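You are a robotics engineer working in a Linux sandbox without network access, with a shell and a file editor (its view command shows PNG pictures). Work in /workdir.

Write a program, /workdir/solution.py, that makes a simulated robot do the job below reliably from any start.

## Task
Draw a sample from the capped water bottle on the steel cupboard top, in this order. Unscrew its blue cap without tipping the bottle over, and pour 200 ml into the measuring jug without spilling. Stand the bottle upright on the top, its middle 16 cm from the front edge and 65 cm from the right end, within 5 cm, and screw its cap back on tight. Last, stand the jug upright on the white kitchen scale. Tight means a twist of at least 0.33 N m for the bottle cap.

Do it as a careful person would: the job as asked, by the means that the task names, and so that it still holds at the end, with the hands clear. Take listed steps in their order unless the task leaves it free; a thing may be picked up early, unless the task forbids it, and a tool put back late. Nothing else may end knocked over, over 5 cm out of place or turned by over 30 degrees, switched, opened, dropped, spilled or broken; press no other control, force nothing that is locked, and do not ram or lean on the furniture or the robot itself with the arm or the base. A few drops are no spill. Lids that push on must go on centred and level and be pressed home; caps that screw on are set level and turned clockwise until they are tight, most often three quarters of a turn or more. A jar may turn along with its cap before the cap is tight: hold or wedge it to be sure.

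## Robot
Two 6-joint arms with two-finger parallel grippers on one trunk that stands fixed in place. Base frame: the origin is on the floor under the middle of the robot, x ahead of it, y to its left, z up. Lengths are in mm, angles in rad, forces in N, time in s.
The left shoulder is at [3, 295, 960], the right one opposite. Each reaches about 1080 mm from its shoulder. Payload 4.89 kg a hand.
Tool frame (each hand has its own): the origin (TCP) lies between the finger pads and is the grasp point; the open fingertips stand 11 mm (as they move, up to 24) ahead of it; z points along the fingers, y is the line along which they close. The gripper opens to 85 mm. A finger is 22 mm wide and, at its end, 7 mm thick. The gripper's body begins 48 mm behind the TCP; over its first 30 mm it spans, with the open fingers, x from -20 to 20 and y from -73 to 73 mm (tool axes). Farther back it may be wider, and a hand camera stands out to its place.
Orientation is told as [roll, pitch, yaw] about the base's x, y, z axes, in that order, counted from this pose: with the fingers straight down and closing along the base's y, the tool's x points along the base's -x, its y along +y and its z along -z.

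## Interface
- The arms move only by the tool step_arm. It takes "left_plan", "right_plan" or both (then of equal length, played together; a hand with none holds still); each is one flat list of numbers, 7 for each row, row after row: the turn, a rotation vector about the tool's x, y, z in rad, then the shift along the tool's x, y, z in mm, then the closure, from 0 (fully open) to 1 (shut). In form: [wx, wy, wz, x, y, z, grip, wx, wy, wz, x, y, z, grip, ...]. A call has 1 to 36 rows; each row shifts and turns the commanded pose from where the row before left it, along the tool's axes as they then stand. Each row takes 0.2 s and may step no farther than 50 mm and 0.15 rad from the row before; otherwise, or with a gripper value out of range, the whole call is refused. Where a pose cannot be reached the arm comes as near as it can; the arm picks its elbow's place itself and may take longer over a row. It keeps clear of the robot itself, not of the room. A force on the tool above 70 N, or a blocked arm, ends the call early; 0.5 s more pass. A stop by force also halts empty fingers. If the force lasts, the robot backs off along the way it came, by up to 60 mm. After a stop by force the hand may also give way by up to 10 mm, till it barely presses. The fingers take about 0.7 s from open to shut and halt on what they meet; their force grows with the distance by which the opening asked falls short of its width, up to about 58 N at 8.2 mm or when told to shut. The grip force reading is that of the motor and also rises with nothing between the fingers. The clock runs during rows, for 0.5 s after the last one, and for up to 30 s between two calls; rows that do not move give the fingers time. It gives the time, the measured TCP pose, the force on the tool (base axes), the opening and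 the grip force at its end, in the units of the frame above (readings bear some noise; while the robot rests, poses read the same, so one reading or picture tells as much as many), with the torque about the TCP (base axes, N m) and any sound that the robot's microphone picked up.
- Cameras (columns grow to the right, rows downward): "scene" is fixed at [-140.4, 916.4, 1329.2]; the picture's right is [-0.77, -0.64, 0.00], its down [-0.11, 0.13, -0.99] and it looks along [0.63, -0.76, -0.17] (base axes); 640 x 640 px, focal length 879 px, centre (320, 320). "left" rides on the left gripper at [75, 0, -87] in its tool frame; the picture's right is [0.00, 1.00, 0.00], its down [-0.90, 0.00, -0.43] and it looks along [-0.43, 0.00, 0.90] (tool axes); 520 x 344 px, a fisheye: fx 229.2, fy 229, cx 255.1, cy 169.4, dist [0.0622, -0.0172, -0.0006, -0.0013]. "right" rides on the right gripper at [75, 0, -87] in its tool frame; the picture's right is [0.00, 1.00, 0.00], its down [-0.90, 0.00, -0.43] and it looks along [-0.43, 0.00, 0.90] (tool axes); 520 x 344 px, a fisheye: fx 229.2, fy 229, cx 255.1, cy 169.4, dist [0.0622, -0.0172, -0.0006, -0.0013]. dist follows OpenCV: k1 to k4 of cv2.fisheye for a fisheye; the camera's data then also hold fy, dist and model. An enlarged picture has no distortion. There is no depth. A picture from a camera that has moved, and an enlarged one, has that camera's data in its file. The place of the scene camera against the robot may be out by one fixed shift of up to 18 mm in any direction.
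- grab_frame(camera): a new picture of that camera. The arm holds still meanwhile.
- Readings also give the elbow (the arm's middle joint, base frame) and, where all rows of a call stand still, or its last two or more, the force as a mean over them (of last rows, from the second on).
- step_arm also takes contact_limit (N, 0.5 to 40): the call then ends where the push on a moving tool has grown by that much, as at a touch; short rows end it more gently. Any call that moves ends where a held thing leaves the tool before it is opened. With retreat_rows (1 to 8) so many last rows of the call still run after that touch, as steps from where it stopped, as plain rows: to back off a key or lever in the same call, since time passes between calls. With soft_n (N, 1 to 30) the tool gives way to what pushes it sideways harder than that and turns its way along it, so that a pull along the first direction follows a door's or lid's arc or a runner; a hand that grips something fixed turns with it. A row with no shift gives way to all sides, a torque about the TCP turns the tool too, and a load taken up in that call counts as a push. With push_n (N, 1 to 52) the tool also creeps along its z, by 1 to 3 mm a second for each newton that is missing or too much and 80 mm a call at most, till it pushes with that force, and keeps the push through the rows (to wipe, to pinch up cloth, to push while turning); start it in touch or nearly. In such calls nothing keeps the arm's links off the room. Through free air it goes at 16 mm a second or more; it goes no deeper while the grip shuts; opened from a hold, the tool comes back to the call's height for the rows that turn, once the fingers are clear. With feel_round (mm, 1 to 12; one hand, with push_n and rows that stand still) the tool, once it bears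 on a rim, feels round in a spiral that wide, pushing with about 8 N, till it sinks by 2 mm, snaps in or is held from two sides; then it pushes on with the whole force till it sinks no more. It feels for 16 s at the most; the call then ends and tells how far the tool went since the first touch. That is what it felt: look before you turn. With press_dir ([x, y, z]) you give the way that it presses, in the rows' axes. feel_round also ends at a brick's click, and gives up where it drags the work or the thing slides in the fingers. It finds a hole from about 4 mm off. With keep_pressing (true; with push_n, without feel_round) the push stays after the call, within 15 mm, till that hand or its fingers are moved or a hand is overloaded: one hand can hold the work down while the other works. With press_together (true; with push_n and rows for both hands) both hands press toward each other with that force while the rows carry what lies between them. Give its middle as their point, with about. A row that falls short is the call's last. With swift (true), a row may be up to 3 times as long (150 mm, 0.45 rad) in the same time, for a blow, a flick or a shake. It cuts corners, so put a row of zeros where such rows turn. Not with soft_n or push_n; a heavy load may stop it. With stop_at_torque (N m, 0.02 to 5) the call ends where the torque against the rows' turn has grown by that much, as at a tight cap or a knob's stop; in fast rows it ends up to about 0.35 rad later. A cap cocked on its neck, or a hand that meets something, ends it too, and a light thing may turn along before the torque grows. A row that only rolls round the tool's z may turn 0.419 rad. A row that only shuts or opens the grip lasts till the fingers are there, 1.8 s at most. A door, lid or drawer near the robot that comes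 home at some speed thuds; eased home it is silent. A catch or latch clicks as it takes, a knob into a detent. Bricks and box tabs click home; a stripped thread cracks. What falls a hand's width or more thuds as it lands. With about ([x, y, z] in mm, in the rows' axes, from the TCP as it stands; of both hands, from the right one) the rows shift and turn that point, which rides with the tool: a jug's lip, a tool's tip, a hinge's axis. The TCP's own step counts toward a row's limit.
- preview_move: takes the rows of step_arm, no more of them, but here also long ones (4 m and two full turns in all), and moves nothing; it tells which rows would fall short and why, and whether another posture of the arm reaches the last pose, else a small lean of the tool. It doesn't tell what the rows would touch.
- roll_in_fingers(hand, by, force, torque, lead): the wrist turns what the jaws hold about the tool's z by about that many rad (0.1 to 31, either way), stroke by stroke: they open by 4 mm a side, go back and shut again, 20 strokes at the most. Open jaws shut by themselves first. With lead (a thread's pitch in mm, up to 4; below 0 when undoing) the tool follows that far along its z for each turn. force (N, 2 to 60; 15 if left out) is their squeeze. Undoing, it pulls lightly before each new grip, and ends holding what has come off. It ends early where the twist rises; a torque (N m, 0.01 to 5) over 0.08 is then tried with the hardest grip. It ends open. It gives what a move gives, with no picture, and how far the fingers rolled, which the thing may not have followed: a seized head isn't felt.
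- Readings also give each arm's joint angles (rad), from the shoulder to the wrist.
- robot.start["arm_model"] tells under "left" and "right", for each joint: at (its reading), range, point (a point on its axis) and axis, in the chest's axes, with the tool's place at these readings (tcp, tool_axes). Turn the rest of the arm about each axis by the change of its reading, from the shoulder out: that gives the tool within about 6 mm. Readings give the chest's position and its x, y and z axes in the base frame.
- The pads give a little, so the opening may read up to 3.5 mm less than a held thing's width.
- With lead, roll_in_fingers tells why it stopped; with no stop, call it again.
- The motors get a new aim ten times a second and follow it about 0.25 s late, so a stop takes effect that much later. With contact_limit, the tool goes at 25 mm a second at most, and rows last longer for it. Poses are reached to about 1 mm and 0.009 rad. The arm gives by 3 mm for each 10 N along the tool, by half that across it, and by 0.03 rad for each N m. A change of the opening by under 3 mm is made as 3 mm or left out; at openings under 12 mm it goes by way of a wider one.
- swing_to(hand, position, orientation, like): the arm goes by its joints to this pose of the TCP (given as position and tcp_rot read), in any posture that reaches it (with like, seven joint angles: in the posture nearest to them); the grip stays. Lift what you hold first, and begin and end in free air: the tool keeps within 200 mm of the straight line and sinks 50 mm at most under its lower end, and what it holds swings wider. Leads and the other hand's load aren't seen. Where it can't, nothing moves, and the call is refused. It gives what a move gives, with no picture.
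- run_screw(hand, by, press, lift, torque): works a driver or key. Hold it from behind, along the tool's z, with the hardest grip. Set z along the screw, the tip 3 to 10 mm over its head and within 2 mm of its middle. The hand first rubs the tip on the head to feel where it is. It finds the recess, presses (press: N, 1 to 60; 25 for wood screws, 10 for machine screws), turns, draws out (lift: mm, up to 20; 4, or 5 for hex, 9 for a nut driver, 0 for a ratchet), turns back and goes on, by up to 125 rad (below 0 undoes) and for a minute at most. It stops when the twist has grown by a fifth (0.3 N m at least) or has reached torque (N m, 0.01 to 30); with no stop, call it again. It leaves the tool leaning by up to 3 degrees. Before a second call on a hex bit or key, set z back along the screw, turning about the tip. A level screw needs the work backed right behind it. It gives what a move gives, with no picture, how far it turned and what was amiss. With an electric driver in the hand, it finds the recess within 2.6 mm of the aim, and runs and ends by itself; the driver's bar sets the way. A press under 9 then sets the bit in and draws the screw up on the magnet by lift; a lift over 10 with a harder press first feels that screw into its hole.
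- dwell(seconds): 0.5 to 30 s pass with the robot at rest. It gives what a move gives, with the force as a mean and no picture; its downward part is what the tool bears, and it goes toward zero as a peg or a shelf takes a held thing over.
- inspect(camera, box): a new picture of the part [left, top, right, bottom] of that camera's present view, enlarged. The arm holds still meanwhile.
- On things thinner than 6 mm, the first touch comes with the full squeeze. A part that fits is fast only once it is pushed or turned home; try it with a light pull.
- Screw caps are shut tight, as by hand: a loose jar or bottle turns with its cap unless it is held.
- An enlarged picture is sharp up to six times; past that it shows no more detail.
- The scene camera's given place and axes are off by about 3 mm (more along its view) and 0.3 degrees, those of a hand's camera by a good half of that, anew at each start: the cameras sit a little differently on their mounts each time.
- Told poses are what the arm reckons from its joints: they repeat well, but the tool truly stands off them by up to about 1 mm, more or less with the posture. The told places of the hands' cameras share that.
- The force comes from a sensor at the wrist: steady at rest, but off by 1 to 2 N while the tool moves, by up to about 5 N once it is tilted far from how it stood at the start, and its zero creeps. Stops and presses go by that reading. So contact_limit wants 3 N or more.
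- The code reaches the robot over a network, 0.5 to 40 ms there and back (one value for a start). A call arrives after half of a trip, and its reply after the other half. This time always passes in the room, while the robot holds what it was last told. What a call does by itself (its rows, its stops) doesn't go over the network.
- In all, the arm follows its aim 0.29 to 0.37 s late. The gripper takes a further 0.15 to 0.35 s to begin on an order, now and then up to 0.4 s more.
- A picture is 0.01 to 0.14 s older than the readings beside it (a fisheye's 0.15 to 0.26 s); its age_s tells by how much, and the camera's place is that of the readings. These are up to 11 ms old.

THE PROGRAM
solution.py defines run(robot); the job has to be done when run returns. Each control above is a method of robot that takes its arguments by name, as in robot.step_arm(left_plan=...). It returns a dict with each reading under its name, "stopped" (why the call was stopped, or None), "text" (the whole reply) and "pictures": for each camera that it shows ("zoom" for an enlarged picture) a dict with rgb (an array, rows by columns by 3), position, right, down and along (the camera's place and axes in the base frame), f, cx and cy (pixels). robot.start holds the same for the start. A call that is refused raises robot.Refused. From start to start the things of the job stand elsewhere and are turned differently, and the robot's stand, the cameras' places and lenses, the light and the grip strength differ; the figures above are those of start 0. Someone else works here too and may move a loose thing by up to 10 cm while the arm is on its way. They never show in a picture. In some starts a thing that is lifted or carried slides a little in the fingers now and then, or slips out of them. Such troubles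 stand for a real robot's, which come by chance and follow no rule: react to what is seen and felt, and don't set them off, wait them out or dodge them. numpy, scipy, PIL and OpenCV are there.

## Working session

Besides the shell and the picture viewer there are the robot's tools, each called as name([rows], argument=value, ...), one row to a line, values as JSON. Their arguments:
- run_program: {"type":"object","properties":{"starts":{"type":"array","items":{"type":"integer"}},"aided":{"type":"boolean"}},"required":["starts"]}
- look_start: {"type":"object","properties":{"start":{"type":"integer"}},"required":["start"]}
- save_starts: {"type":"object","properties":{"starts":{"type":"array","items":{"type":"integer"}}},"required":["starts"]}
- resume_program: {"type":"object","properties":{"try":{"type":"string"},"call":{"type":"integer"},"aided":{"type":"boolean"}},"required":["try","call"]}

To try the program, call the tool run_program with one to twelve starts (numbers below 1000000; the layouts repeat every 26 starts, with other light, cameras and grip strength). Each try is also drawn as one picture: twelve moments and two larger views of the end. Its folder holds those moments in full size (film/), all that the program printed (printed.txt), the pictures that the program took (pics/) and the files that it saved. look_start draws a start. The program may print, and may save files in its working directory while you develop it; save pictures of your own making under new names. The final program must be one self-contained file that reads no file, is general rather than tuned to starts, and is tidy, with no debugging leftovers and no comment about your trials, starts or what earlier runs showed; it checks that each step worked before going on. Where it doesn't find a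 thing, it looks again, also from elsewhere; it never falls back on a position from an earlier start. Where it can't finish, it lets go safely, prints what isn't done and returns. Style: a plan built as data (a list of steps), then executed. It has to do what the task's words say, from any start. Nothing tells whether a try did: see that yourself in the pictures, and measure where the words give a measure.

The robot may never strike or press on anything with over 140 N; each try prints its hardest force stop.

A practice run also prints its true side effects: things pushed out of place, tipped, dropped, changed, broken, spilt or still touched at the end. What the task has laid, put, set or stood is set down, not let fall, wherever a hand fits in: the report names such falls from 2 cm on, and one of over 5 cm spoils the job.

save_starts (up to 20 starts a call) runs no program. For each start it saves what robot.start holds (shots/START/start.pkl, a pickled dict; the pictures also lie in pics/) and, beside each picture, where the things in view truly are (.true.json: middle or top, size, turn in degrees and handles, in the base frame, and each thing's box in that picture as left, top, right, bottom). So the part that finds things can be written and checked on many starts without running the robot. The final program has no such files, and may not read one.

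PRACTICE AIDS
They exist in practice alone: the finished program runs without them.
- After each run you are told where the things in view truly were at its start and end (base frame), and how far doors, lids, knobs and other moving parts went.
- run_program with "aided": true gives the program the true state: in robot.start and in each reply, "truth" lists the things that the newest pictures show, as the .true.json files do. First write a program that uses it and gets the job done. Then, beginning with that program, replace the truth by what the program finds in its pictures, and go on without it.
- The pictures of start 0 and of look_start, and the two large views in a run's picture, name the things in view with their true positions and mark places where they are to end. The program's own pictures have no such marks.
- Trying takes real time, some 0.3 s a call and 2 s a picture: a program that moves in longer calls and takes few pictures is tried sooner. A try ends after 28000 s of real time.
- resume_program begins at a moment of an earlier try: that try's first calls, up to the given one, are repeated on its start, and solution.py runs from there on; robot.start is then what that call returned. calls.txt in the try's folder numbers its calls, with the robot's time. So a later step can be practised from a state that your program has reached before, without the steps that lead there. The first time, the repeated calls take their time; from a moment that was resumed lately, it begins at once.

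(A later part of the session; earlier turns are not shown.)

View /workdir/runs/034_start42/film.png

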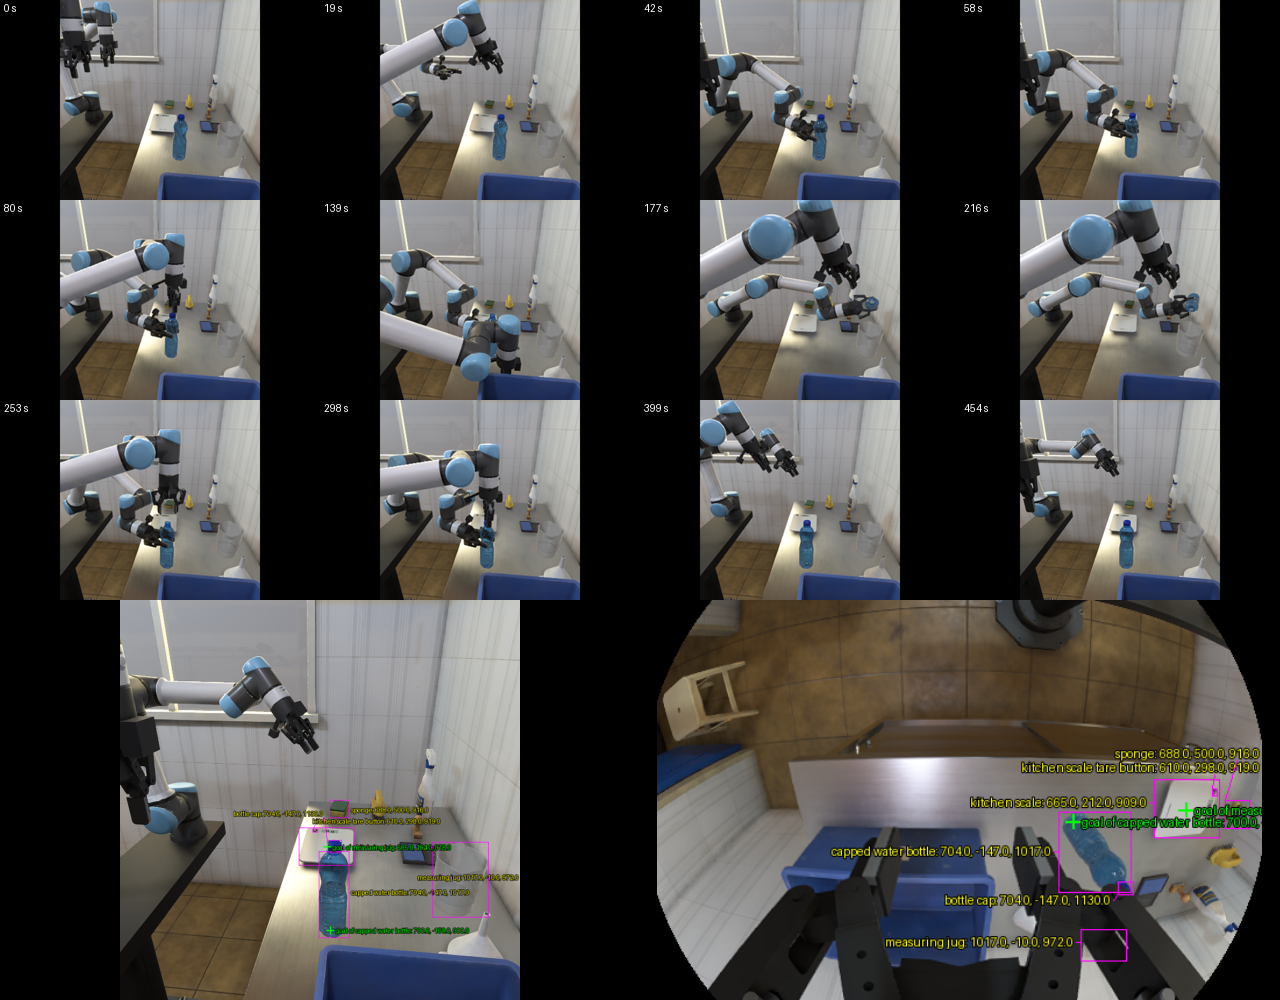

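```bash
cd /workdir/dev; wc -l p1_core.py p2_vision.py p3_steps.py; cat p3_steps.py | sed -n 1,420p
```

```text
  463 p1_core.py
  346 p2_vision.py
  840 p3_steps.py
 1649 total


# ------------------------------------------------- poses and ways of the hands

@dataclass(frozen=True)
class Posture:
    """A resting pose of the left hand, with joint angles (rad) near those that it is to have there."""
    pose: Pose
    joints: tuple


LEVEL = Posture(Pose(np.array([490.0, 190.0, 1250.0]), pointing(-30)), (0, -0.4, 0, 2.0, 0, -1.0, 0))
DIPPED = Posture(Pose(np.array([600.0, 230.0, 1250.0]), pointing(-20, 50, 180)), (0, 0, 0, 1.5, 2.0, 1.5, 0))
RIGHT_PARK = Pose(np.array([470.0, -430.0, 1320.0]), pointing(0, 90, 180))

CARRY_Z = TOP_Z + JUG_HEIGHT + 25 + WAIST_Z
CARRY_TILT = 30.0
STEEP_TILT = 76.0
BOTTLE_GRIP_GAP = 46.0
BOTTLE_GRIP_FORCES = (23, 42)
FINGERTIPS = 23.0
OVER_BOTTLE = 280.0
CAP_SEAT_Z = 227.0
CAP_OPEN_GAP = 56.0
CAP_NEAR_GAP = 44.0
CAP_GRIP_GAP = 26.0
CAP_TWIST_NM = 0.5
CAP_LOOK_BACK = 65.0
MOST_ROLL = 165.0
CAP_HELD_PLAINLY = Pose(UP * (FINGERTIPS + 1), turn(AHEAD, 180))
RIM_OPEN_GAP = 40.0
RIM_GRIP_DEPTH = 8.0
JUG_LIFT = 40.0


def over_neck(foot, height, roll=0.0):
    """The right hand's pose with the fingers straight down, so high over a point."""
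    return Pose(foot + UP * height, pointing(bearing(foot - ARM_BASES["right"]) - 10, 90, 180 + roll))


def right_slack(foot, height):
    return wrist("right", over_neck(foot, height), False)[1]


def cap_grasp(cap, yaw, dip):
    """The grip across the lying cap that keeps the fingertips just off the top."""
    axes = pointing(yaw, dip, 180)
    return Pose(cap.to_base(CAP_MIDDLE) - axes @ [11 * np.cos(np.radians(dip)), 0, 18.5], axes)


def best_cap_grasp(cap, posts):
    """The yaw and the dip at which the right hand best gets at the lying cap."""
    plain_yaw = bearing(over_neck(cap.position, 0).axes[:, 0]) + 180
    tilt = lean(cap.axes[:, 2])
    if abs(tilt - 90) < 45:
        yaws = [bearing(way * cap.axes[:, 2]) for way in (-1, 1)]
    else:
        yaws = plain_yaw + np.arange(-120, 121, 20)
    merits = {}
    for yaw, dip in itertools.product(yaws, (90, 70, 50)):
        grasp, roll = cap_grasp(cap, yaw, dip), abs(wrapped(yaw - plain_yaw))
        poses = (grasp, grasp.backed(CAP_LOOK_BACK), grasp.backed(CAP_LOOK_BACK).at_height(TOP_Z + OVER_BOTTLE))
        slack = min(wrist("right", pose, False)[1] for pose in poses)
        room = min(clearance(hand_balls("right", pose, False, CAP_OPEN_GAP), posts) for pose in poses)
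        if slack > 0 and room > 4 and roll < MOST_ROLL:
            merits[yaw, dip] = min(room, 12) - 0.05 * roll - abs(dip - (50 if tilt > 135 else 90))
    if not merits:
        raise Trouble("the cap lies where the hand cannot get at it")
    return max(merits, key=merits.get)


def cap_release(held, spot):
    """The pose that lays the held cap on the spot so that it settles as nearly upright as can be."""
    def tilt(axes):
        return lean(axes @ held.axes[:, 2])

    def turns_left(axes):
        return (0 if tilt(axes) < 55 else 1 if abs(tilt(axes) - 90) < 10 else 2), tilt(axes)
    choices = [over_neck(spot, 0, roll).axes @ turn([0, 1, 0], dip - 90)
               for roll, dip in ((0, 90), (0, 70), (0, 50), (MOST_ROLL, 140))]
    axes = min(choices, key=turns_left)
    return Pose(spot + UP * resting_height(axes @ held.axes[:, 2]) - axes @ held.to_base(CAP_MIDDLE), axes)


@dataclass(frozen=True)
class Hold:
    """Where the held bottle's foot and axis lie in the tool's axes."""
    foot: np.ndarray
    axis: np.ndarray

    def body(self, tool):
        """The held bottle, which the jaws squeeze a little."""
        axes = tool.axes @ turn_onto(AHEAD, self.axis) @ np.column_stack([UP, np.cross(AHEAD, UP), AHEAD])
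        return Body(tool.to_base(self.foot), axes, 0.89)

    def tool_pose(self, height, place, yaw, tilt=0.0, spin=0.0):
        """The tool pose that puts the point at this height of the bottle's axis at the place."""
        axes = turn(heading(yaw), tilt) @ pointing(yaw + spin) @ turn_onto(self.axis, AHEAD)
        return Pose(place - axes @ (self.foot + height * self.axis), axes)

    def balls(self, tool):
        """Balls that cover the bottle and the hand."""
        bottle = bottle_balls(tool.to_base(self.foot), tool.axes @ self.axis)
        return np.vstack([bottle, hand_balls("left", tool, True, 50)])

    def tilt(self, tool):
        return lean(tool.axes @ self.axis)


PLAIN_HOLD = Hold(-WAIST_Z * AHEAD, AHEAD)


def waist_grasp(foot, jug):
    """The level grasp of a bottle standing there that best avoids the jug, and the room that it leaves."""
    def room(yaw):
        grasp = PLAIN_HOLD.tool_pose(0, foot, yaw)
        return min(clearance(hand_balls("left", grasp.backed(back), True, FULL_GAP), jug_posts(jug))
                   for back in (0, 50, 100, 150))
    yaw = max(range(-50, 21, 5), key=lambda yaw: min(room(yaw), 50) - 0.2 * abs(yaw + 30))
    return PLAIN_HOLD.tool_pose(0, foot, yaw), room(yaw)


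@dataclass(frozen=True)
class Pouring:
    """A way to tilt the held bottle with its mouth over the jug."""
    hold: Hold
    jug: Standing
    yaw: float
    spin: float
    short: float

    def pose(self, tilt):
        """The lowest pose at this tilt that keeps the hand and the bottle off the jug."""
        short = self.short + np.interp(tilt, [CARRY_TILT, CARRY_TILT + 12], [40, 0])
        aim = self.jug.foot - short * heading(bearing(self.jug.foot - ARM_BASES["left"]))
        aim = aim - 6 * np.cross(heading(self.yaw), UP)
        tool = self.hold.tool_pose(MOUTH_Z, aim + UP * (JUG_HEIGHT + 35), self.yaw, tilt, self.spin)
        balls, raised = self.hold.balls(tool), 0
        while clearance(balls + [0, 0, raised, 0], jug_posts(self.jug)) < 13:
            raised += 2
        return tool.raised(raised)

    def merit(self):
        poses = [self.pose(CARRY_TILT).at_height(CARRY_Z), self.pose(45), self.pose(86)]
        slack = min(wrist("left", pose, True)[1] for pose in poses)
        return (3 * min(slack, 20) - 0.3 * poses[-1].position[2] - 0.5 * self.spin - 0.7 * self.short
                - 0.3 * abs(self.yaw + 10))


def best_pouring(hold, jug):
    ways = itertools.product(range(-40, 21, 10), (0, 12, 24), (0, 15))
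    return max((Pouring(hold, jug, *way) for way in ways), key=Pouring.merit)


def rim_grasp(jug, bottle):
    """The pinch of the jug's wall that is in reach and best avoids the spout, the handle and the bottle."""
    def grasp(angle, side, dip):
        axes = turn(np.cross(UP, heading(angle)), 2.4) @ pointing(angle + side, dip, 180)
        return Pose(jug.foot + (JUG_RIM_RADIUS - 1) * heading(angle) + UP * (JUG_HEIGHT - RIM_GRIP_DEPTH), axes)

    def merit(choice):
        angle, side, dip = choice
        pose = grasp(*choice)
        from_handle = abs(wrapped(angle - jug.yaw))
        slack = min(wrist("left", pose.raised(up), False)[1] for up in (0, 50))
        balls = hand_balls("left", pose, False, RIM_OPEN_GAP, fingers=False)
        room = min(clearance(balls[1:], jug_posts(jug)), clearance(balls, bottle_posts(bottle)) - 15)
        return (4 * min(slack, 15) + 3 * min(room, 12) + 2 * min(from_handle - 40, 130 - from_handle, 8)
                - 0.25 * abs(wrapped(angle + side + 20)) - 0.4 * abs(dip - 55))
    choices = [(angle, side, dip) for angle in range(0, 360, 10) for side in (-90, 90)
               for dip in (70, 55, 45, 36, 28) if -100 <= wrapped(angle + side) <= 50]
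    return grasp(*max(choices, key=merit))


# ------------------------------------------------------------- where to look

@dataclass(frozen=True)
class Sought:
    """How to look for a thing: its finder with the marks of a faint and a clear sighting, and the close-ups."""
    name: str
    see: Callable
    faint: float
    clear: float
    height: float
    radius: float
    eyes: tuple


SIDE_EYES = ((-260, -235, 460), (-160, -330, 490))
FRONT_EYES = ((-200, -60, 490), (-280, -150, 500))
A_BOTTLE = Sought("bottle", see_bottle, 50, 90, 110, 240, FRONT_EYES + SIDE_EYES)
A_JUG = Sought("jug", see_jug, 0.26, 0.42, 110, 190, SIDE_EYES + FRONT_EYES)
A_SCALE = Sought("scale", see_scale, 0.47, 0.58, 40, 240, SIDE_EYES + FRONT_EYES)
A_CAP = Sought("cap", spot_loose_cap, 0.11, 0.16, 0, 200, ((-130, 0, 450), *SIDE_EYES))
SEARCH_PLACES = [np.array([x, y, TOP_Z]) for y in (-40, 190, -270) for x in (900, 700)]


# -------------------------------------------------------------------- the job

class Job:
    """The steps, and what is known of the things between them."""

    def __init__(self, robot):
        self.link = Link(robot)
        self.left = Arm(self.link, "left")
        self.right = Arm(self.link, "right")
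        self.posture = None
        self.corner = self.bottle = self.cap = self.jug = self.scale = None
        self.hold = PLAIN_HOLD
        self.cap_hold = CAP_HELD_PLAINLY
        self.mouth = None
        self.pinch = None
        self.filling = None
        self.poured = 0.0
        self.faults = []

    @property
    def holds_bottle(self):
        return self.posture is LEVEL and self.left.grips(40, 60)

    @property
    def holds_jug(self):
        return self.posture is DIPPED and self.left.grips(2, 14)

    @property
    def holds_cap(self):
        return self.right.grips(27, 35)

    @property
    def place(self):
        return self.corner.pose.to_base([PLACE_FROM_FRONT, PLACE_FROM_RIGHT, 0])

    # looking

    def look_from(self, eye, thing, place):
        target = place + UP * thing.height
        if stopped := self.right.travel(self.right.viewing(at_height(place, TOP_Z) + eye, target)):
            raise Trouble(f"the right hand was held up: {stopped}")
        return self.right.close_up(target, thing.radius)

    def find(self, thing, last_seen=None, widely=True):
        """Looks where the thing was last seen, all over the top, and then again from elsewhere."""
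        places = ([last_seen.foot] if last_seen else []) + (SEARCH_PLACES if widely else [])
        for eye, place in itertools.product(thing.eyes if widely else thing.eyes[:2], places):
            found, strength = thing.see(self.look_from(eye, thing, place), place)
            if strength > thing.faint and apart(found.foot, place) > 30 and widely:
                found, strength = thing.see(self.look_from(eye, thing, found.foot), found.foot)
            expected = last_seen and apart(found.foot, last_seen.foot) < 10
            if strength > (thing.faint if expected else thing.clear):
                return found
        raise Trouble(f"the {thing.name} is not to be seen")

    def jug_has_moved(self):
        """Looks at the jug again while the left hand is close to it."""
        before, seen = self.jug, self.find(A_JUG, self.jug, widely=False)
        moved = apart(before.foot, seen.foot) > 10
        self.jug = seen if moved else Standing(seen.foot, before.yaw)
        return moved

    def find_corner(self):
        for shift in ((0, 0, 0), (-40, -100, 40), (40, 60, 80)):
            self.right.move(RIGHT_PARK.shifted(shift))
            if corner := see_corner(self.right.picture(), np.array([600.0, -750.0, TOP_Z])):
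                return corner
        raise Trouble("the corner of the top is not to be seen")

    def survey(self):
        self.corner = self.find_corner()
        self.rest_left(LEVEL)
        self.jug = self.find(A_JUG)
        self.scale = self.find(A_SCALE)

    # moving the empty hands

    def rest_left(self, posture):
        """Opens the left hand, draws it back and brings it to rest in this posture."""
        if self.posture is LEVEL and self.left.pose.position[2] < CARRY_Z - 20:
            self.left.set_jaws(FULL_GAP)
            self.left.move(self.left.pose.backed(120), speed=70)
        if self.posture is DIPPED and self.left.gap < RIM_OPEN_GAP - 3:
            self.left.set_jaws(RIM_OPEN_GAP)
        if self.posture and self.left.miss(self.posture.pose)[0] > 10:
            risen = self.left.pose.raised(45)
            self.left.travel(risen, speed=60)
            self.left.move(risen.shifted(-70 * AHEAD).at_height(self.posture.pose.position[2]), self.posture.pose)
        if posture is not self.posture:
            self.left.swing(posture.pose, posture.joints)
            self.posture = posture

    def unroll_right(self):
        angle = np.degrees(self.right.reading("joint angles")[-1])
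        if abs(angle) > 20:
            self.right.move(self.right.pose.rolled(-angle / 2), self.right.pose.rolled(-angle), spin=40)

    def raise_right(self):
        if self.right.pose.position[2] < TOP_Z + OVER_BOTTLE - 5:
            self.right.travel(self.right.pose.raised(25), speed=40)
            self.right.travel(self.right.pose.at_height(TOP_Z + OVER_BOTTLE), speed=90)

    def lower_right(self, pose):
        """Comes down to the pose from carrying height, having turned the way that the wrist allows."""
        hover = pose.at_height(TOP_Z + OVER_BOTTLE)
        half_turned = Pose(hover.position, over_neck(pose.position, 0).toward(pose, 0.5).axes)
        self.right.move(half_turned, hover, speed=90)
        self.right.move(pose, speed=80)

    def park_right(self):
        self.raise_right()
        self.right.move(RIGHT_PARK)

    # the bottle

    def sight_bottle(self, axes, back):
        """The left camera's picture of the bottle from so far back, or None if the bottle has moved."""
        self.left.move(Pose(self.bottle.foot + UP * WAIST_Z, axes).backed(back), speed=90)
        picture = self.left.picture()
        seen, outline = see_bottle(picture, self.bottle.foot)
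        if outline < A_BOTTLE.clear:
            raise Trouble("the bottle is not where it was")
        moved, self.bottle = apart(seen.foot, self.bottle.foot) > 12, seen
        return None if moved else picture

    def take_bottle(self):
        if self.holds_bottle:
            return
        self.rest_left(LEVEL)
        self.left.set_jaws(FULL_GAP)
        self.bottle = self.find(A_BOTTLE, self.bottle)
        self.park_right()
        for _ in range(5):
            grasp, _ = waist_grasp(self.bottle.foot, self.jug)
            self.left.move(grasp.backed(150).at_height(self.left.pose.position[2]))
            far = self.sight_bottle(grasp.axes, 150)
            near = far and self.sight_bottle(grasp.axes, 65)
            if near:
                break
            self.left.move(self.left.pose.backed(60), speed=90)
        else:
            raise Trouble("the bottle keeps moving")
        self.filling = self.filling or see_filling([far, near], self.bottle)
        if not self.filling or self.filling < SAMPLE_ML:
            raise Trouble("not enough water is to be seen in the bottle")
        self.grip_bottle(grasp.axes)

    def grip_bottle(self, axes):
        """Grips the standing bottle's waist, a little further round if the pads have met its ribs."""
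        for swivel in (0, 8, -8):
            if swivel:
                self.left.set_jaws(70)
            self.left.move(Pose(self.bottle.foot + UP * WAIST_Z, turn(UP, swivel) @ axes), speed=40, exact=True)
            self.left.set_jaws(BOTTLE_GRIP_GAP)
            if self.left.grip_force < BOTTLE_GRIP_FORCES[1]:
                break
        self.hold = PLAIN_HOLD
        self.adjust_grip()
        self.measure_hold()
        self.bottle = Standing(at_height(self.left.pose.to_base(self.hold.foot), TOP_Z))

    def adjust_grip(self):
        """Sets a squeeze that holds the thin bottle firmly and does not crush it."""
        least, most = BOTTLE_GRIP_FORCES
        for _ in range(2):
            if not least <= self.left.grip_force <= most:
                self.left.set_jaws(FULL_GAP * (1 - self.left.closure) + (3 if self.left.grip_force > most else -3))
        if not self.holds_bottle:
            raise Trouble("the left hand has no hold of the bottle")

    def measure_hold(self):
        tool = self.left.pose
        body, outline = BOTTLE.fit([self.left.picture()], self.hold.body(tool), (6, 2, 6, 3, 3, 0.05), 10)
        if outline < 40 or not self.holds_bottle:
            raise Trouble("the bottle is not in the left hand")
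        self.hold = Hold(tool.to_local(body.position), body.axes[:, 2] @ tool.axes)

    def lift_bottle(self):
        self.adjust_grip()
        self.left.move(self.left.pose.raised(15), speed=25)
        self.measure_hold()

    @property
    def bottle_stands(self):
        return self.left.pose.to_base(self.hold.foot)[2] < TOP_Z + 6

    def move_bottle(self, foot):
        """Carries the held bottle to this spot, sets it down by feel and grips it afresh."""
        if self.bottle_stands:
            self.lift_bottle()
        grasp, _ = waist_grasp(foot, self.jug)
        yaw = bearing(grasp.axes[:, 2])
        over = self.hold.tool_pose(0, foot, yaw).at_height(self.left.pose.position[2])
        if any(clearance(self.hold.balls(self.left.pose.toward(over, part)), jug_posts(self.jug)) < 8
               for part in np.linspace(0.1, 1, 10)):
            self.left.move(self.left.pose.at_height(CARRY_Z), speed=80)
        self.left.move(over.at_height(self.left.pose.position[2]), speed=80, spin=15)
        self.left.move(self.hold.tool_pose(0, foot + UP * 18, yaw), speed=80)
        self.measure_hold()
        down = self.hold.tool_pose(0, foot, yaw)
        self.left.move(down.raised(7), speed=30, exact=True)
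        if not self.left.feel(down.raised(-8), 4):
            raise Trouble("the bottle did not meet the top")
        self.bottle = Standing(at_height(self.left.pose.to_base(self.hold.foot), TOP_Z))
        self.left.set_jaws(70)
        self.grip_bottle(grasp.axes)

    def room_at(self, foot):
        """How well a spot suits the bottle: clear of the jug, and with its neck in the right hand's reach."""
        room = min(waist_grasp(foot, self.jug)[1], clearance(bottle_balls(foot, UP), jug_posts(self.jug)))
        return min(room, 15) + min(right_slack(foot, OVER_BOTTLE + 15), 15)

    def bring_bottle_into_reach(self):
        if right_slack(self.bottle.foot, OVER_BOTTLE + 15) > 3:
            return
        spots = [spot for spot in self.corner.pose.to_base(grid(np.array([160, 740, 0]), 60, 20))
                 if apart(spot, self.place) > PLACE_TOLERANCE + 20]
        self.move_bottle(max(spots, key=lambda spot: self.room_at(spot) - 0.1 * apart(spot, self.bottle.foot)))

    def stand_bottle(self):
        self.park_right()
        spots = grid(self.place, 20, 20)
        self.move_bottle(max(spots, key=lambda spot: self.room_at(spot) - 0.2 * apart(spot, self.place)))
```

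```bash
cd /workdir/dev; cat p1_core.py
```

```text
"""Draws a 200 ml sample from a capped water bottle into a measuring jug.

The left hand holds and pours the bottle and carries the jug; the right hand
works the cap and does most of the looking. Lengths are in mm, volumes in ml,
angles in degrees unless a name or a comment says otherwise.
"""
import itertools
import warnings
from collections.abc import Callable
from dataclasses import dataclass, replace

import cv2
import numpy as np
from scipy import ndimage, optimize
from scipy.spatial.transform import Rotation

# ---------------------------------------------------------------- the task

SAMPLE_ML = 200
SAMPLE_TOLERANCE = 15
PLACE_FROM_FRONT = 160
PLACE_FROM_RIGHT = 650
PLACE_TOLERANCE = 50
TIGHT_NM = 0.33

# ------------------------------------------------------ shapes of the things

TOP_Z = 900.0
BOTTLE_PROFILE = np.array([  # height, outer radius
    (0, 24), (3, 28), (7, 31), (12, 31.5), (98, 31.5), (130, 26.3), (138, 26.3), (172, 31.8), (180, 31.6),
    (186, 30.2), (192, 28), (198, 24.9), (204, 20.2), (212, 12.4), (234, 12.6)])
BOTTLE_WALL = 0.5
WAIST_Z = 138.0
MOUTH_Z = 234.0
MOUTH_RADIUS = 11.0
MENISCUS = 2.3
CAP_TOP_Z = 237.0
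CAP_RADIUS = 15.4
CAP_HEIGHT = 14.0
CAP_LEAD = 3.0
JUG_HEIGHT = 145.0
JUG_RIM_RADIUS = 58.3
JUG_FOOT_RADIUS = 48.0
JUG_FLOOR_Z = 4.8
SCALE_WIDTH = 170.0
SCALE_LENGTH = 220.0
SCALE_HEIGHT = 18.0
PAN_TO_SCALE_MIDDLE = 18.0
PAN_HALF_WIDTH = 70.0
CRATE_HEIGHT = 180.0

# ------------------------------------------------------------------ geometry

UP = np.array([0.0, 0.0, 1.0])
AHEAD = np.array([1.0, 0.0, 0.0])
FINGERS_DOWN = np.diag([-1.0, 1.0, -1.0])


class Trouble(Exception):
    """A step could not be done, or its check failed."""


def unit(vector):
    return vector / np.linalg.norm(vector, axis=-1, keepdims=True)


def heading(angle):
    """Level unit vectors at these angles from the base's x."""
    angle = np.radians(angle)
    return np.stack([np.cos(angle), np.sin(angle), np.zeros_like(angle)], -1)


def bearing(vector):
    return float(np.degrees(np.arctan2(vector[1], vector[0])))


def wrapped(angle):
    return (angle + 180) % 360 - 180


def apart(a, b):
    """Distance in plan."""
    return float(np.hypot(a[0] - b[0], a[1] - b[1]))


def at_height(point, z):
    return np.array([point[0], point[1], z], float)


def grid(middle, half, step):
    """The points of a level square grid round the middle."""
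    ticks = np.arange(-half, half + step / 2, step)
    return middle + np.stack(np.meshgrid(ticks, ticks, 0.0), -1).reshape(-1, 3)


def turn(axis, angle):
    return Rotation.from_rotvec(np.asarray(axis, float) * np.radians(angle)).as_matrix()


def turn_onto(a, b):
    """The least rotation that takes direction a to direction b."""
    return Rotation.align_vectors([b], [a])[0].as_matrix()


def lean(axis):
    """The angle of a unit vector from the vertical."""
    return float(np.degrees(np.arccos(np.clip(axis[2], -1, 1))))


def pointing(yaw, dip=0.0, roll=0.0):
    """Tool axes with the fingers along yaw, dipped under the horizon; at roll 0 the camera is on top."""
    level = heading(yaw)
    axes = np.column_stack([UP, np.cross(level, UP), level])
    return axes @ turn([0, -1, 0], dip) @ turn(UP, roll)


@dataclass(frozen=True)
class Pose:
    position: np.ndarray
    axes: np.ndarray

    def to_base(self, points):
        return np.asarray(points, float) @ self.axes.T + self.position

    def to_local(self, points):
        return (np.asarray(points, float) - self.position) @ self.axes

    def shifted(self, shift):
        return Pose(self.position + shift, self.axes)

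    def raised(self, by):
        return self.shifted(UP * by)

    def at_height(self, z):
        return Pose(at_height(self.position, z), self.axes)

    def backed(self, by):
        return self.shifted(-by * self.axes[:, 2])

    def rolled(self, by):
        return Pose(self.position, self.axes @ turn(UP, by))

    def step_to(self, other):
        """The rotation vector (rad) and the shift that lead to the other pose, in this pose's axes."""
        return Rotation.from_matrix(self.axes.T @ other.axes).as_rotvec(), self.to_local(other.position)

    def toward(self, other, part):
        spin, shift = self.step_to(other)
        return Pose(self.to_base(shift * part), self.axes @ Rotation.from_rotvec(spin * part).as_matrix())


@dataclass(frozen=True)
class Standing:
    """A thing that stands upright: the middle of its foot and its turn."""
    foot: np.ndarray
    yaw: float = 0.0

    @property
    def pose(self):
        return Pose(self.foot, turn(UP, self.yaw))


# ------------------------------------------------------- reach and clearance

ARM_BASES = {"left": np.array([60.0, 420.0, 960.0]), "right": np.array([60.0, -420.0, 960.0])}
ARM_LENGTH = 817.0
WRIST_BEHIND_TCP = 242.0
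WRIST_LINK = 100.0
WRIST_OFFSET = 134.0


def wrist(hand, pose, high):
    """The two ends of the first wrist joint and the reach that is left, with that joint over or under the tool."""
    base = ARM_BASES[hand]
    centre = pose.backed(WRIST_BEHIND_TCP).position
    offset = WRIST_OFFSET if hand == "left" else -WRIST_OFFSET
    outward = heading(bearing(centre - base) + np.degrees(np.arcsin(np.clip(offset / apart(centre, base), -1, 1))))
    link = unit(np.cross(np.cross(UP, outward), pose.axes[:, 2]))
    joint = centre + WRIST_LINK * (-link if high else link)
    slack = ARM_LENGTH - np.hypot((joint - base) @ outward, joint[2] - base[2])
    return (joint, joint + offset * np.cross(UP, outward)), slack


def hand_balls(hand, pose, high, gap, fingers=True):
    """Balls (x, y, z, radius) that cover a hand and its wrist."""
    balls = [(0, 0, -72, 30), (0, 0, -105, 42), (0, 0, -145, 42), (0, 0, -185, 42),
             (0, 0, -WRIST_BEHIND_TCP, 60), (82, 0, -101, 26), (-50, 0, -125, 30)]
    if fingers:
        for side in (-1, 1):
            balls += [(0, side * (gap / 2 + 4), z, 12) for z in (12, -5)]
            balls += [(0, side * (gap / 2 + 14), -32, 20), (0, side * max(gap / 2 + 12, 44), -65, 23)]
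    balls = np.array(balls, float)
    balls[:, :3] = pose.to_base(balls[:, :3])
    return np.vstack([balls, *([*end, 62] for end in wrist(hand, pose, high)[0])])


def bottle_radius(height):
    return np.interp(height, *BOTTLE_PROFILE.T)


def bottle_balls(foot, axis):
    heights = np.r_[16:190:16, 222]
    return np.column_stack([foot + heights[:, None] * axis, np.maximum(bottle_radius(heights), 17) + 1])


def bottle_posts(bottle):
    """Upright cylinders (x, y, radius, top) that cover the standing bottle."""
    x, y, z = bottle.foot
    return [(x, y, 32, z + 212), (x, y, 17, z + CAP_TOP_Z)]


def ball_posts(balls):
    return [(x, y, radius, z + radius) for x, y, z, radius in balls]


def crate_posts(corner):
    """Upright cylinders that cover the right end of the top, which the crate takes up."""
    spots = corner.pose.to_base([(x, y, 0) for x in range(195, 450, 30) for y in range(50, 411, 30)])
    return [(x, y, 30, TOP_Z + CRATE_HEIGHT) for x, y, _ in spots]


def jug_posts(jug):
    """Upright cylinders that cover the jug's body, spout and handle."""
    top = jug.foot[2] + JUG_HEIGHT + 3
    parts = ((0, JUG_RIM_RADIUS + 2), (-56, 16), (66, 13), (78, 13), (90, 13))
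    return [(*(jug.foot + out * heading(jug.yaw))[:2], radius, top) for out, radius in parts]


def clearance(balls, posts):
    """The least distance between any ball and any post."""
    posts = np.array(posts, float)
    aside = np.linalg.norm(balls[:, None, :2] - posts[:, :2], axis=-1) - posts[:, 2]
    above = balls[:, None, 2] - posts[:, 3]
    outside = np.hypot(np.maximum(aside, 0), np.maximum(above, 0))
    inside = np.minimum(np.maximum(aside, above), 0)
    return float((outside + inside - balls[:, None, 3]).min())


# --------------------------------------------------------------------- water

SLICE = 0.5
SLICE_HEIGHTS = np.arange(1 + SLICE / 2, MOUTH_Z, SLICE)
SLICE_RADII = bottle_radius(SLICE_HEIGHTS) - BOTTLE_WALL


def volume_under(level, tilt):
    """The water in the tilted bottle when its surface lies so far above the middle of the foot."""
    tilt = np.radians(max(tilt, 0.01))
    dry = np.clip((SLICE_HEIGHTS * np.cos(tilt) - level) / np.sin(tilt) / SLICE_RADII, -1, 1)
    areas = SLICE_RADII ** 2 * (np.arccos(dry) - dry * np.sqrt(1 - dry ** 2))
    return areas.sum() * SLICE / 1000


def volume_kept(tilt):
    """What the bottle keeps at this tilt once the flow has ended."""
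    lip = MOUTH_Z * np.cos(np.radians(tilt)) - MOUTH_RADIUS * np.sin(np.radians(tilt))
    return volume_under(lip + MENISCUS, tilt)


def tilt_keeping(volume):
    tilts = np.arange(100.0, 20.0, -0.25)
    return float(np.interp(volume, [volume_kept(tilt) for tilt in tilts], tilts))


def jug_bore(level):
    return np.interp(level, [0, JUG_HEIGHT], [JUG_FOOT_RADIUS - 0.5, JUG_RIM_RADIUS - 1.3])


def jug_volume(level):
    return np.pi * jug_bore((level + JUG_FLOOR_Z) / 2) ** 2 * (level - JUG_FLOOR_Z) / 1000


# ------------------------------------------------------------------ the robot

ROW_SECONDS = 0.2
MAX_ROWS = 36
FULL_GAP = 85.0


class Camera:
    """A picture with the geometry of the camera that took it."""

    def __init__(self, picture):
        self.rgb = np.asarray(picture["rgb"], np.float32)
        axes = np.column_stack([picture["right"], picture["down"], picture["along"]])
        self.pose = Pose(np.asarray(picture["position"], float), axes)
        self.focal = np.array([picture["f"], picture.get("fy", picture["f"])])
        self.centre = np.array([picture["cx"], picture["cy"]])
        self.fisheye = picture.get("dist")

    def fisheye_radius(self, angle):
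        return angle * np.polyval([*self.fisheye[::-1], 1], angle ** 2)

    def pixels_of_local(self, local):
        if self.fisheye is None:
            scale = 1 / np.maximum(local[..., 2], 1e-3)
        else:
            radius = np.hypot(local[..., 0], local[..., 1]) + 1e-9
            scale = self.fisheye_radius(np.minimum(np.arctan2(radius, local[..., 2]), 1.6)) / radius
        return self.centre + self.focal * local[..., :2] * scale[..., None]

    def pixels(self, points):
        return self.pixels_of_local(self.pose.to_local(points))

    def rays(self, pixels):
        """The unit directions in which these pixels look."""
        flat = (pixels - self.centre) / self.focal
        if self.fisheye is not None:
            radius = np.linalg.norm(flat, axis=-1, keepdims=True) + 1e-9
            angles = np.linspace(0, 1.5, 600)
            flat = flat / radius * np.tan(np.interp(radius, self.fisheye_radius(angles), angles))
        return unit(np.concatenate([flat, np.ones_like(flat[..., :1])], -1)) @ self.pose.axes.T

    def sees(self, points, margin=2):
        pixels = self.pixels(points)
        return ((pixels >= margin) & (pixels <= np.array(self.rgb.shape[1::-1]) - margin)).all(-1)

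    def sample(self, image, points):
        """The values of an image of this camera where these points of the room fall."""
        pixels = np.clip(self.pixels(points) - 0.5, -9, 9999).astype(np.float32)
        flat = pixels.reshape(-1, 2)
        block = np.pad(flat, ((0, -len(flat) % 1024), (0, 0))).reshape(-1, 1024, 2)
        values = cv2.remap(image, block, None, cv2.INTER_LINEAR, borderMode=cv2.BORDER_REPLICATE)
        return values.reshape(-1, *image.shape[2:])[:len(flat)].reshape(pixels.shape[:-1] + image.shape[2:])


class Link:
    """Passes calls to the robot and keeps its newest readings."""

    def __init__(self, robot):
        self.robot = robot
        self.readings = dict(robot.start)

    def call(self, control, **arguments):
        try:
            reply = getattr(self.robot, control)(**arguments)
        except self.robot.Refused as refusal:
            raise Trouble(f"{control} was refused: {refusal}") from None
        self.readings.update(reply)
        return reply


class Arm:
    def __init__(self, link, name):
        self.link = link
        self.name = name
        self.closure = max(0.0, 1 - self.gap / FULL_GAP)
        self.aim = self.pose
        self.lens = Camera(link.readings["pictures"][name])
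        self.mount = Pose(self.pose.to_local(self.lens.pose.position), self.pose.axes.T @ self.lens.pose.axes)
        self.mount_error = np.zeros(3)

    def reading(self, name):
        return self.link.readings[f"{self.name}_{name}"]

    @property
    def pose(self):
        axes = Rotation.from_euler("xyz", self.reading("tcp_rot")).as_matrix() @ FINGERS_DOWN
        return Pose(np.array(self.reading("position"), float), axes)

    @property
    def gap(self):
        return self.reading("finger_gap")

    @property
    def grip_force(self):
        return self.reading("gripper_force")

    def grips(self, least, most):
        """Tells whether the fingers press on something of such a width."""
        return least < self.gap < most and self.grip_force > 8

    def play(self, rows, **options):
        """Runs rows of turn and shift; returns why they were stopped, or None."""
        plan = [float(value) for row in rows for value in (*row, self.closure)]
        return self.link.call("step_arm", **{f"{self.name}_plan": plan}, **options)["stopped"]

    def set_jaws(self, gap):
        self.closure = 1 - gap / FULL_GAP
        self.play([np.zeros(6)])

    def travel(self, *waypoints, speed=150.0, spin=26.0, **options):
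        """Goes through the waypoints, easing in and out; returns why it was stopped, or None."""
        distance, angle = self.miss(self.aim)
        poses = [self.aim.toward(self.pose, 0.3 if distance < 2.5 and angle < 1 else 1.0), *waypoints]
        steps = [a.step_to(b) for a, b in itertools.pairwise(poses)]
        times = np.cumsum([0] + [max(np.degrees(np.linalg.norm(rotation)) / spin,
                                     np.linalg.norm(shift) / speed, 1e-3) for rotation, shift in steps])

        def pose_at(time):
            leg = min(np.searchsorted(times, time, "right"), len(steps)) - 1
            return poses[leg].toward(poses[leg + 1], (time - times[leg]) / (times[leg + 1] - times[leg]))

        calls = int(np.ceil(times[-1] / (ROW_SECONDS * MAX_ROWS)))
        part = np.linspace(0, 1, int(np.ceil(times[-1] / calls / ROW_SECONDS)) + 1)
        for call in range(calls):
            path = [pose_at(time) for time in (call + part ** 2 * (3 - 2 * part)) * times[-1] / calls]
            stopped = self.play([np.concatenate(a.step_to(b)) for a, b in itertools.pairwise(path)], **options)
            if stopped:
                self.aim = self.pose
                if "left the tool" in stopped:
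                    raise Trouble(f"what the {self.name} hand held has slipped")
                return stopped
        self.aim = waypoints[-1]
        return None

    def miss(self, target):
        rotation, shift = self.pose.step_to(target)
        return np.linalg.norm(shift), np.degrees(np.linalg.norm(rotation))

    def move(self, *waypoints, exact=False, **pace):
        """Goes through the waypoints and checks that the last one is reached."""
        stopped = self.travel(*waypoints, **pace)
        for _ in range(3):
            distance, angle = self.miss(waypoints[-1])
            if stopped or (distance < 1.0 and angle < 0.4) or (not exact and distance < 4 and angle < 1.5):
                break
            stopped = self.travel(waypoints[-1], **pace)
        distance, angle = self.miss(waypoints[-1])
        if stopped or distance > 8 or angle > 3:
            raise Trouble(f"the {self.name} hand did not get to its aim: {stopped or f'{distance:.0f} mm short'}")

    def feel(self, target, force, speed=12.0):
        """Creeps toward the target; tells whether it touched something on the way."""
        return self.travel(target, speed=speed, contact_limit=force) is not None

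    def swing(self, target, joints):
        with warnings.catch_warnings():
            warnings.simplefilter("ignore")
            angles = Rotation.from_matrix(target.axes @ FINGERS_DOWN).as_euler("xyz")
        self.link.call("swing_to", hand=self.name, position=target.position.tolist(),
                       orientation=angles.tolist(), like=list(joints))
        self.move(target)

    def camera(self, picture):
        camera = Camera(picture)
        camera.pose = camera.pose.shifted(-self.pose.axes @ self.mount_error)
        return camera

    def picture(self):
        return self.camera(self.link.call("grab_frame", camera=self.name)["pictures"][self.name])

    def close_up(self, target, radius):
        """An enlarged picture of a ball round the target."""
        local = self.mount.to_local(self.pose.to_local(target))
        size = np.array(self.lens.rgb.shape[1::-1])
        half = np.clip(self.lens.focal[0] * np.arctan2(radius, np.linalg.norm(local)), 30, size.min() / 2)
        middle = np.clip(self.lens.pixels_of_local(local), half, size - half)
        box = [int(value) for value in (*(middle - half), *(middle + half))]
        return self.camera(self.link.call("inspect", camera=self.name, box=box)["pictures"]["zoom"])

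    def viewing(self, eye, target):
        """The pose within reach that puts the camera nearest to eye, with the target in view above the fingers."""
        eye = np.array(eye, float)
        while True:
            sight = target - eye
            axes = pointing(bearing(sight), lean(unit(sight)) - 90 + 11, 180)
            pose = Pose(eye - axes @ self.mount.position, axes)
            if wrist(self.name, pose, False)[1] > 20:
                return pose
            eye += 10 * unit(at_height(ARM_BASES[self.name], 1250) - eye)
```

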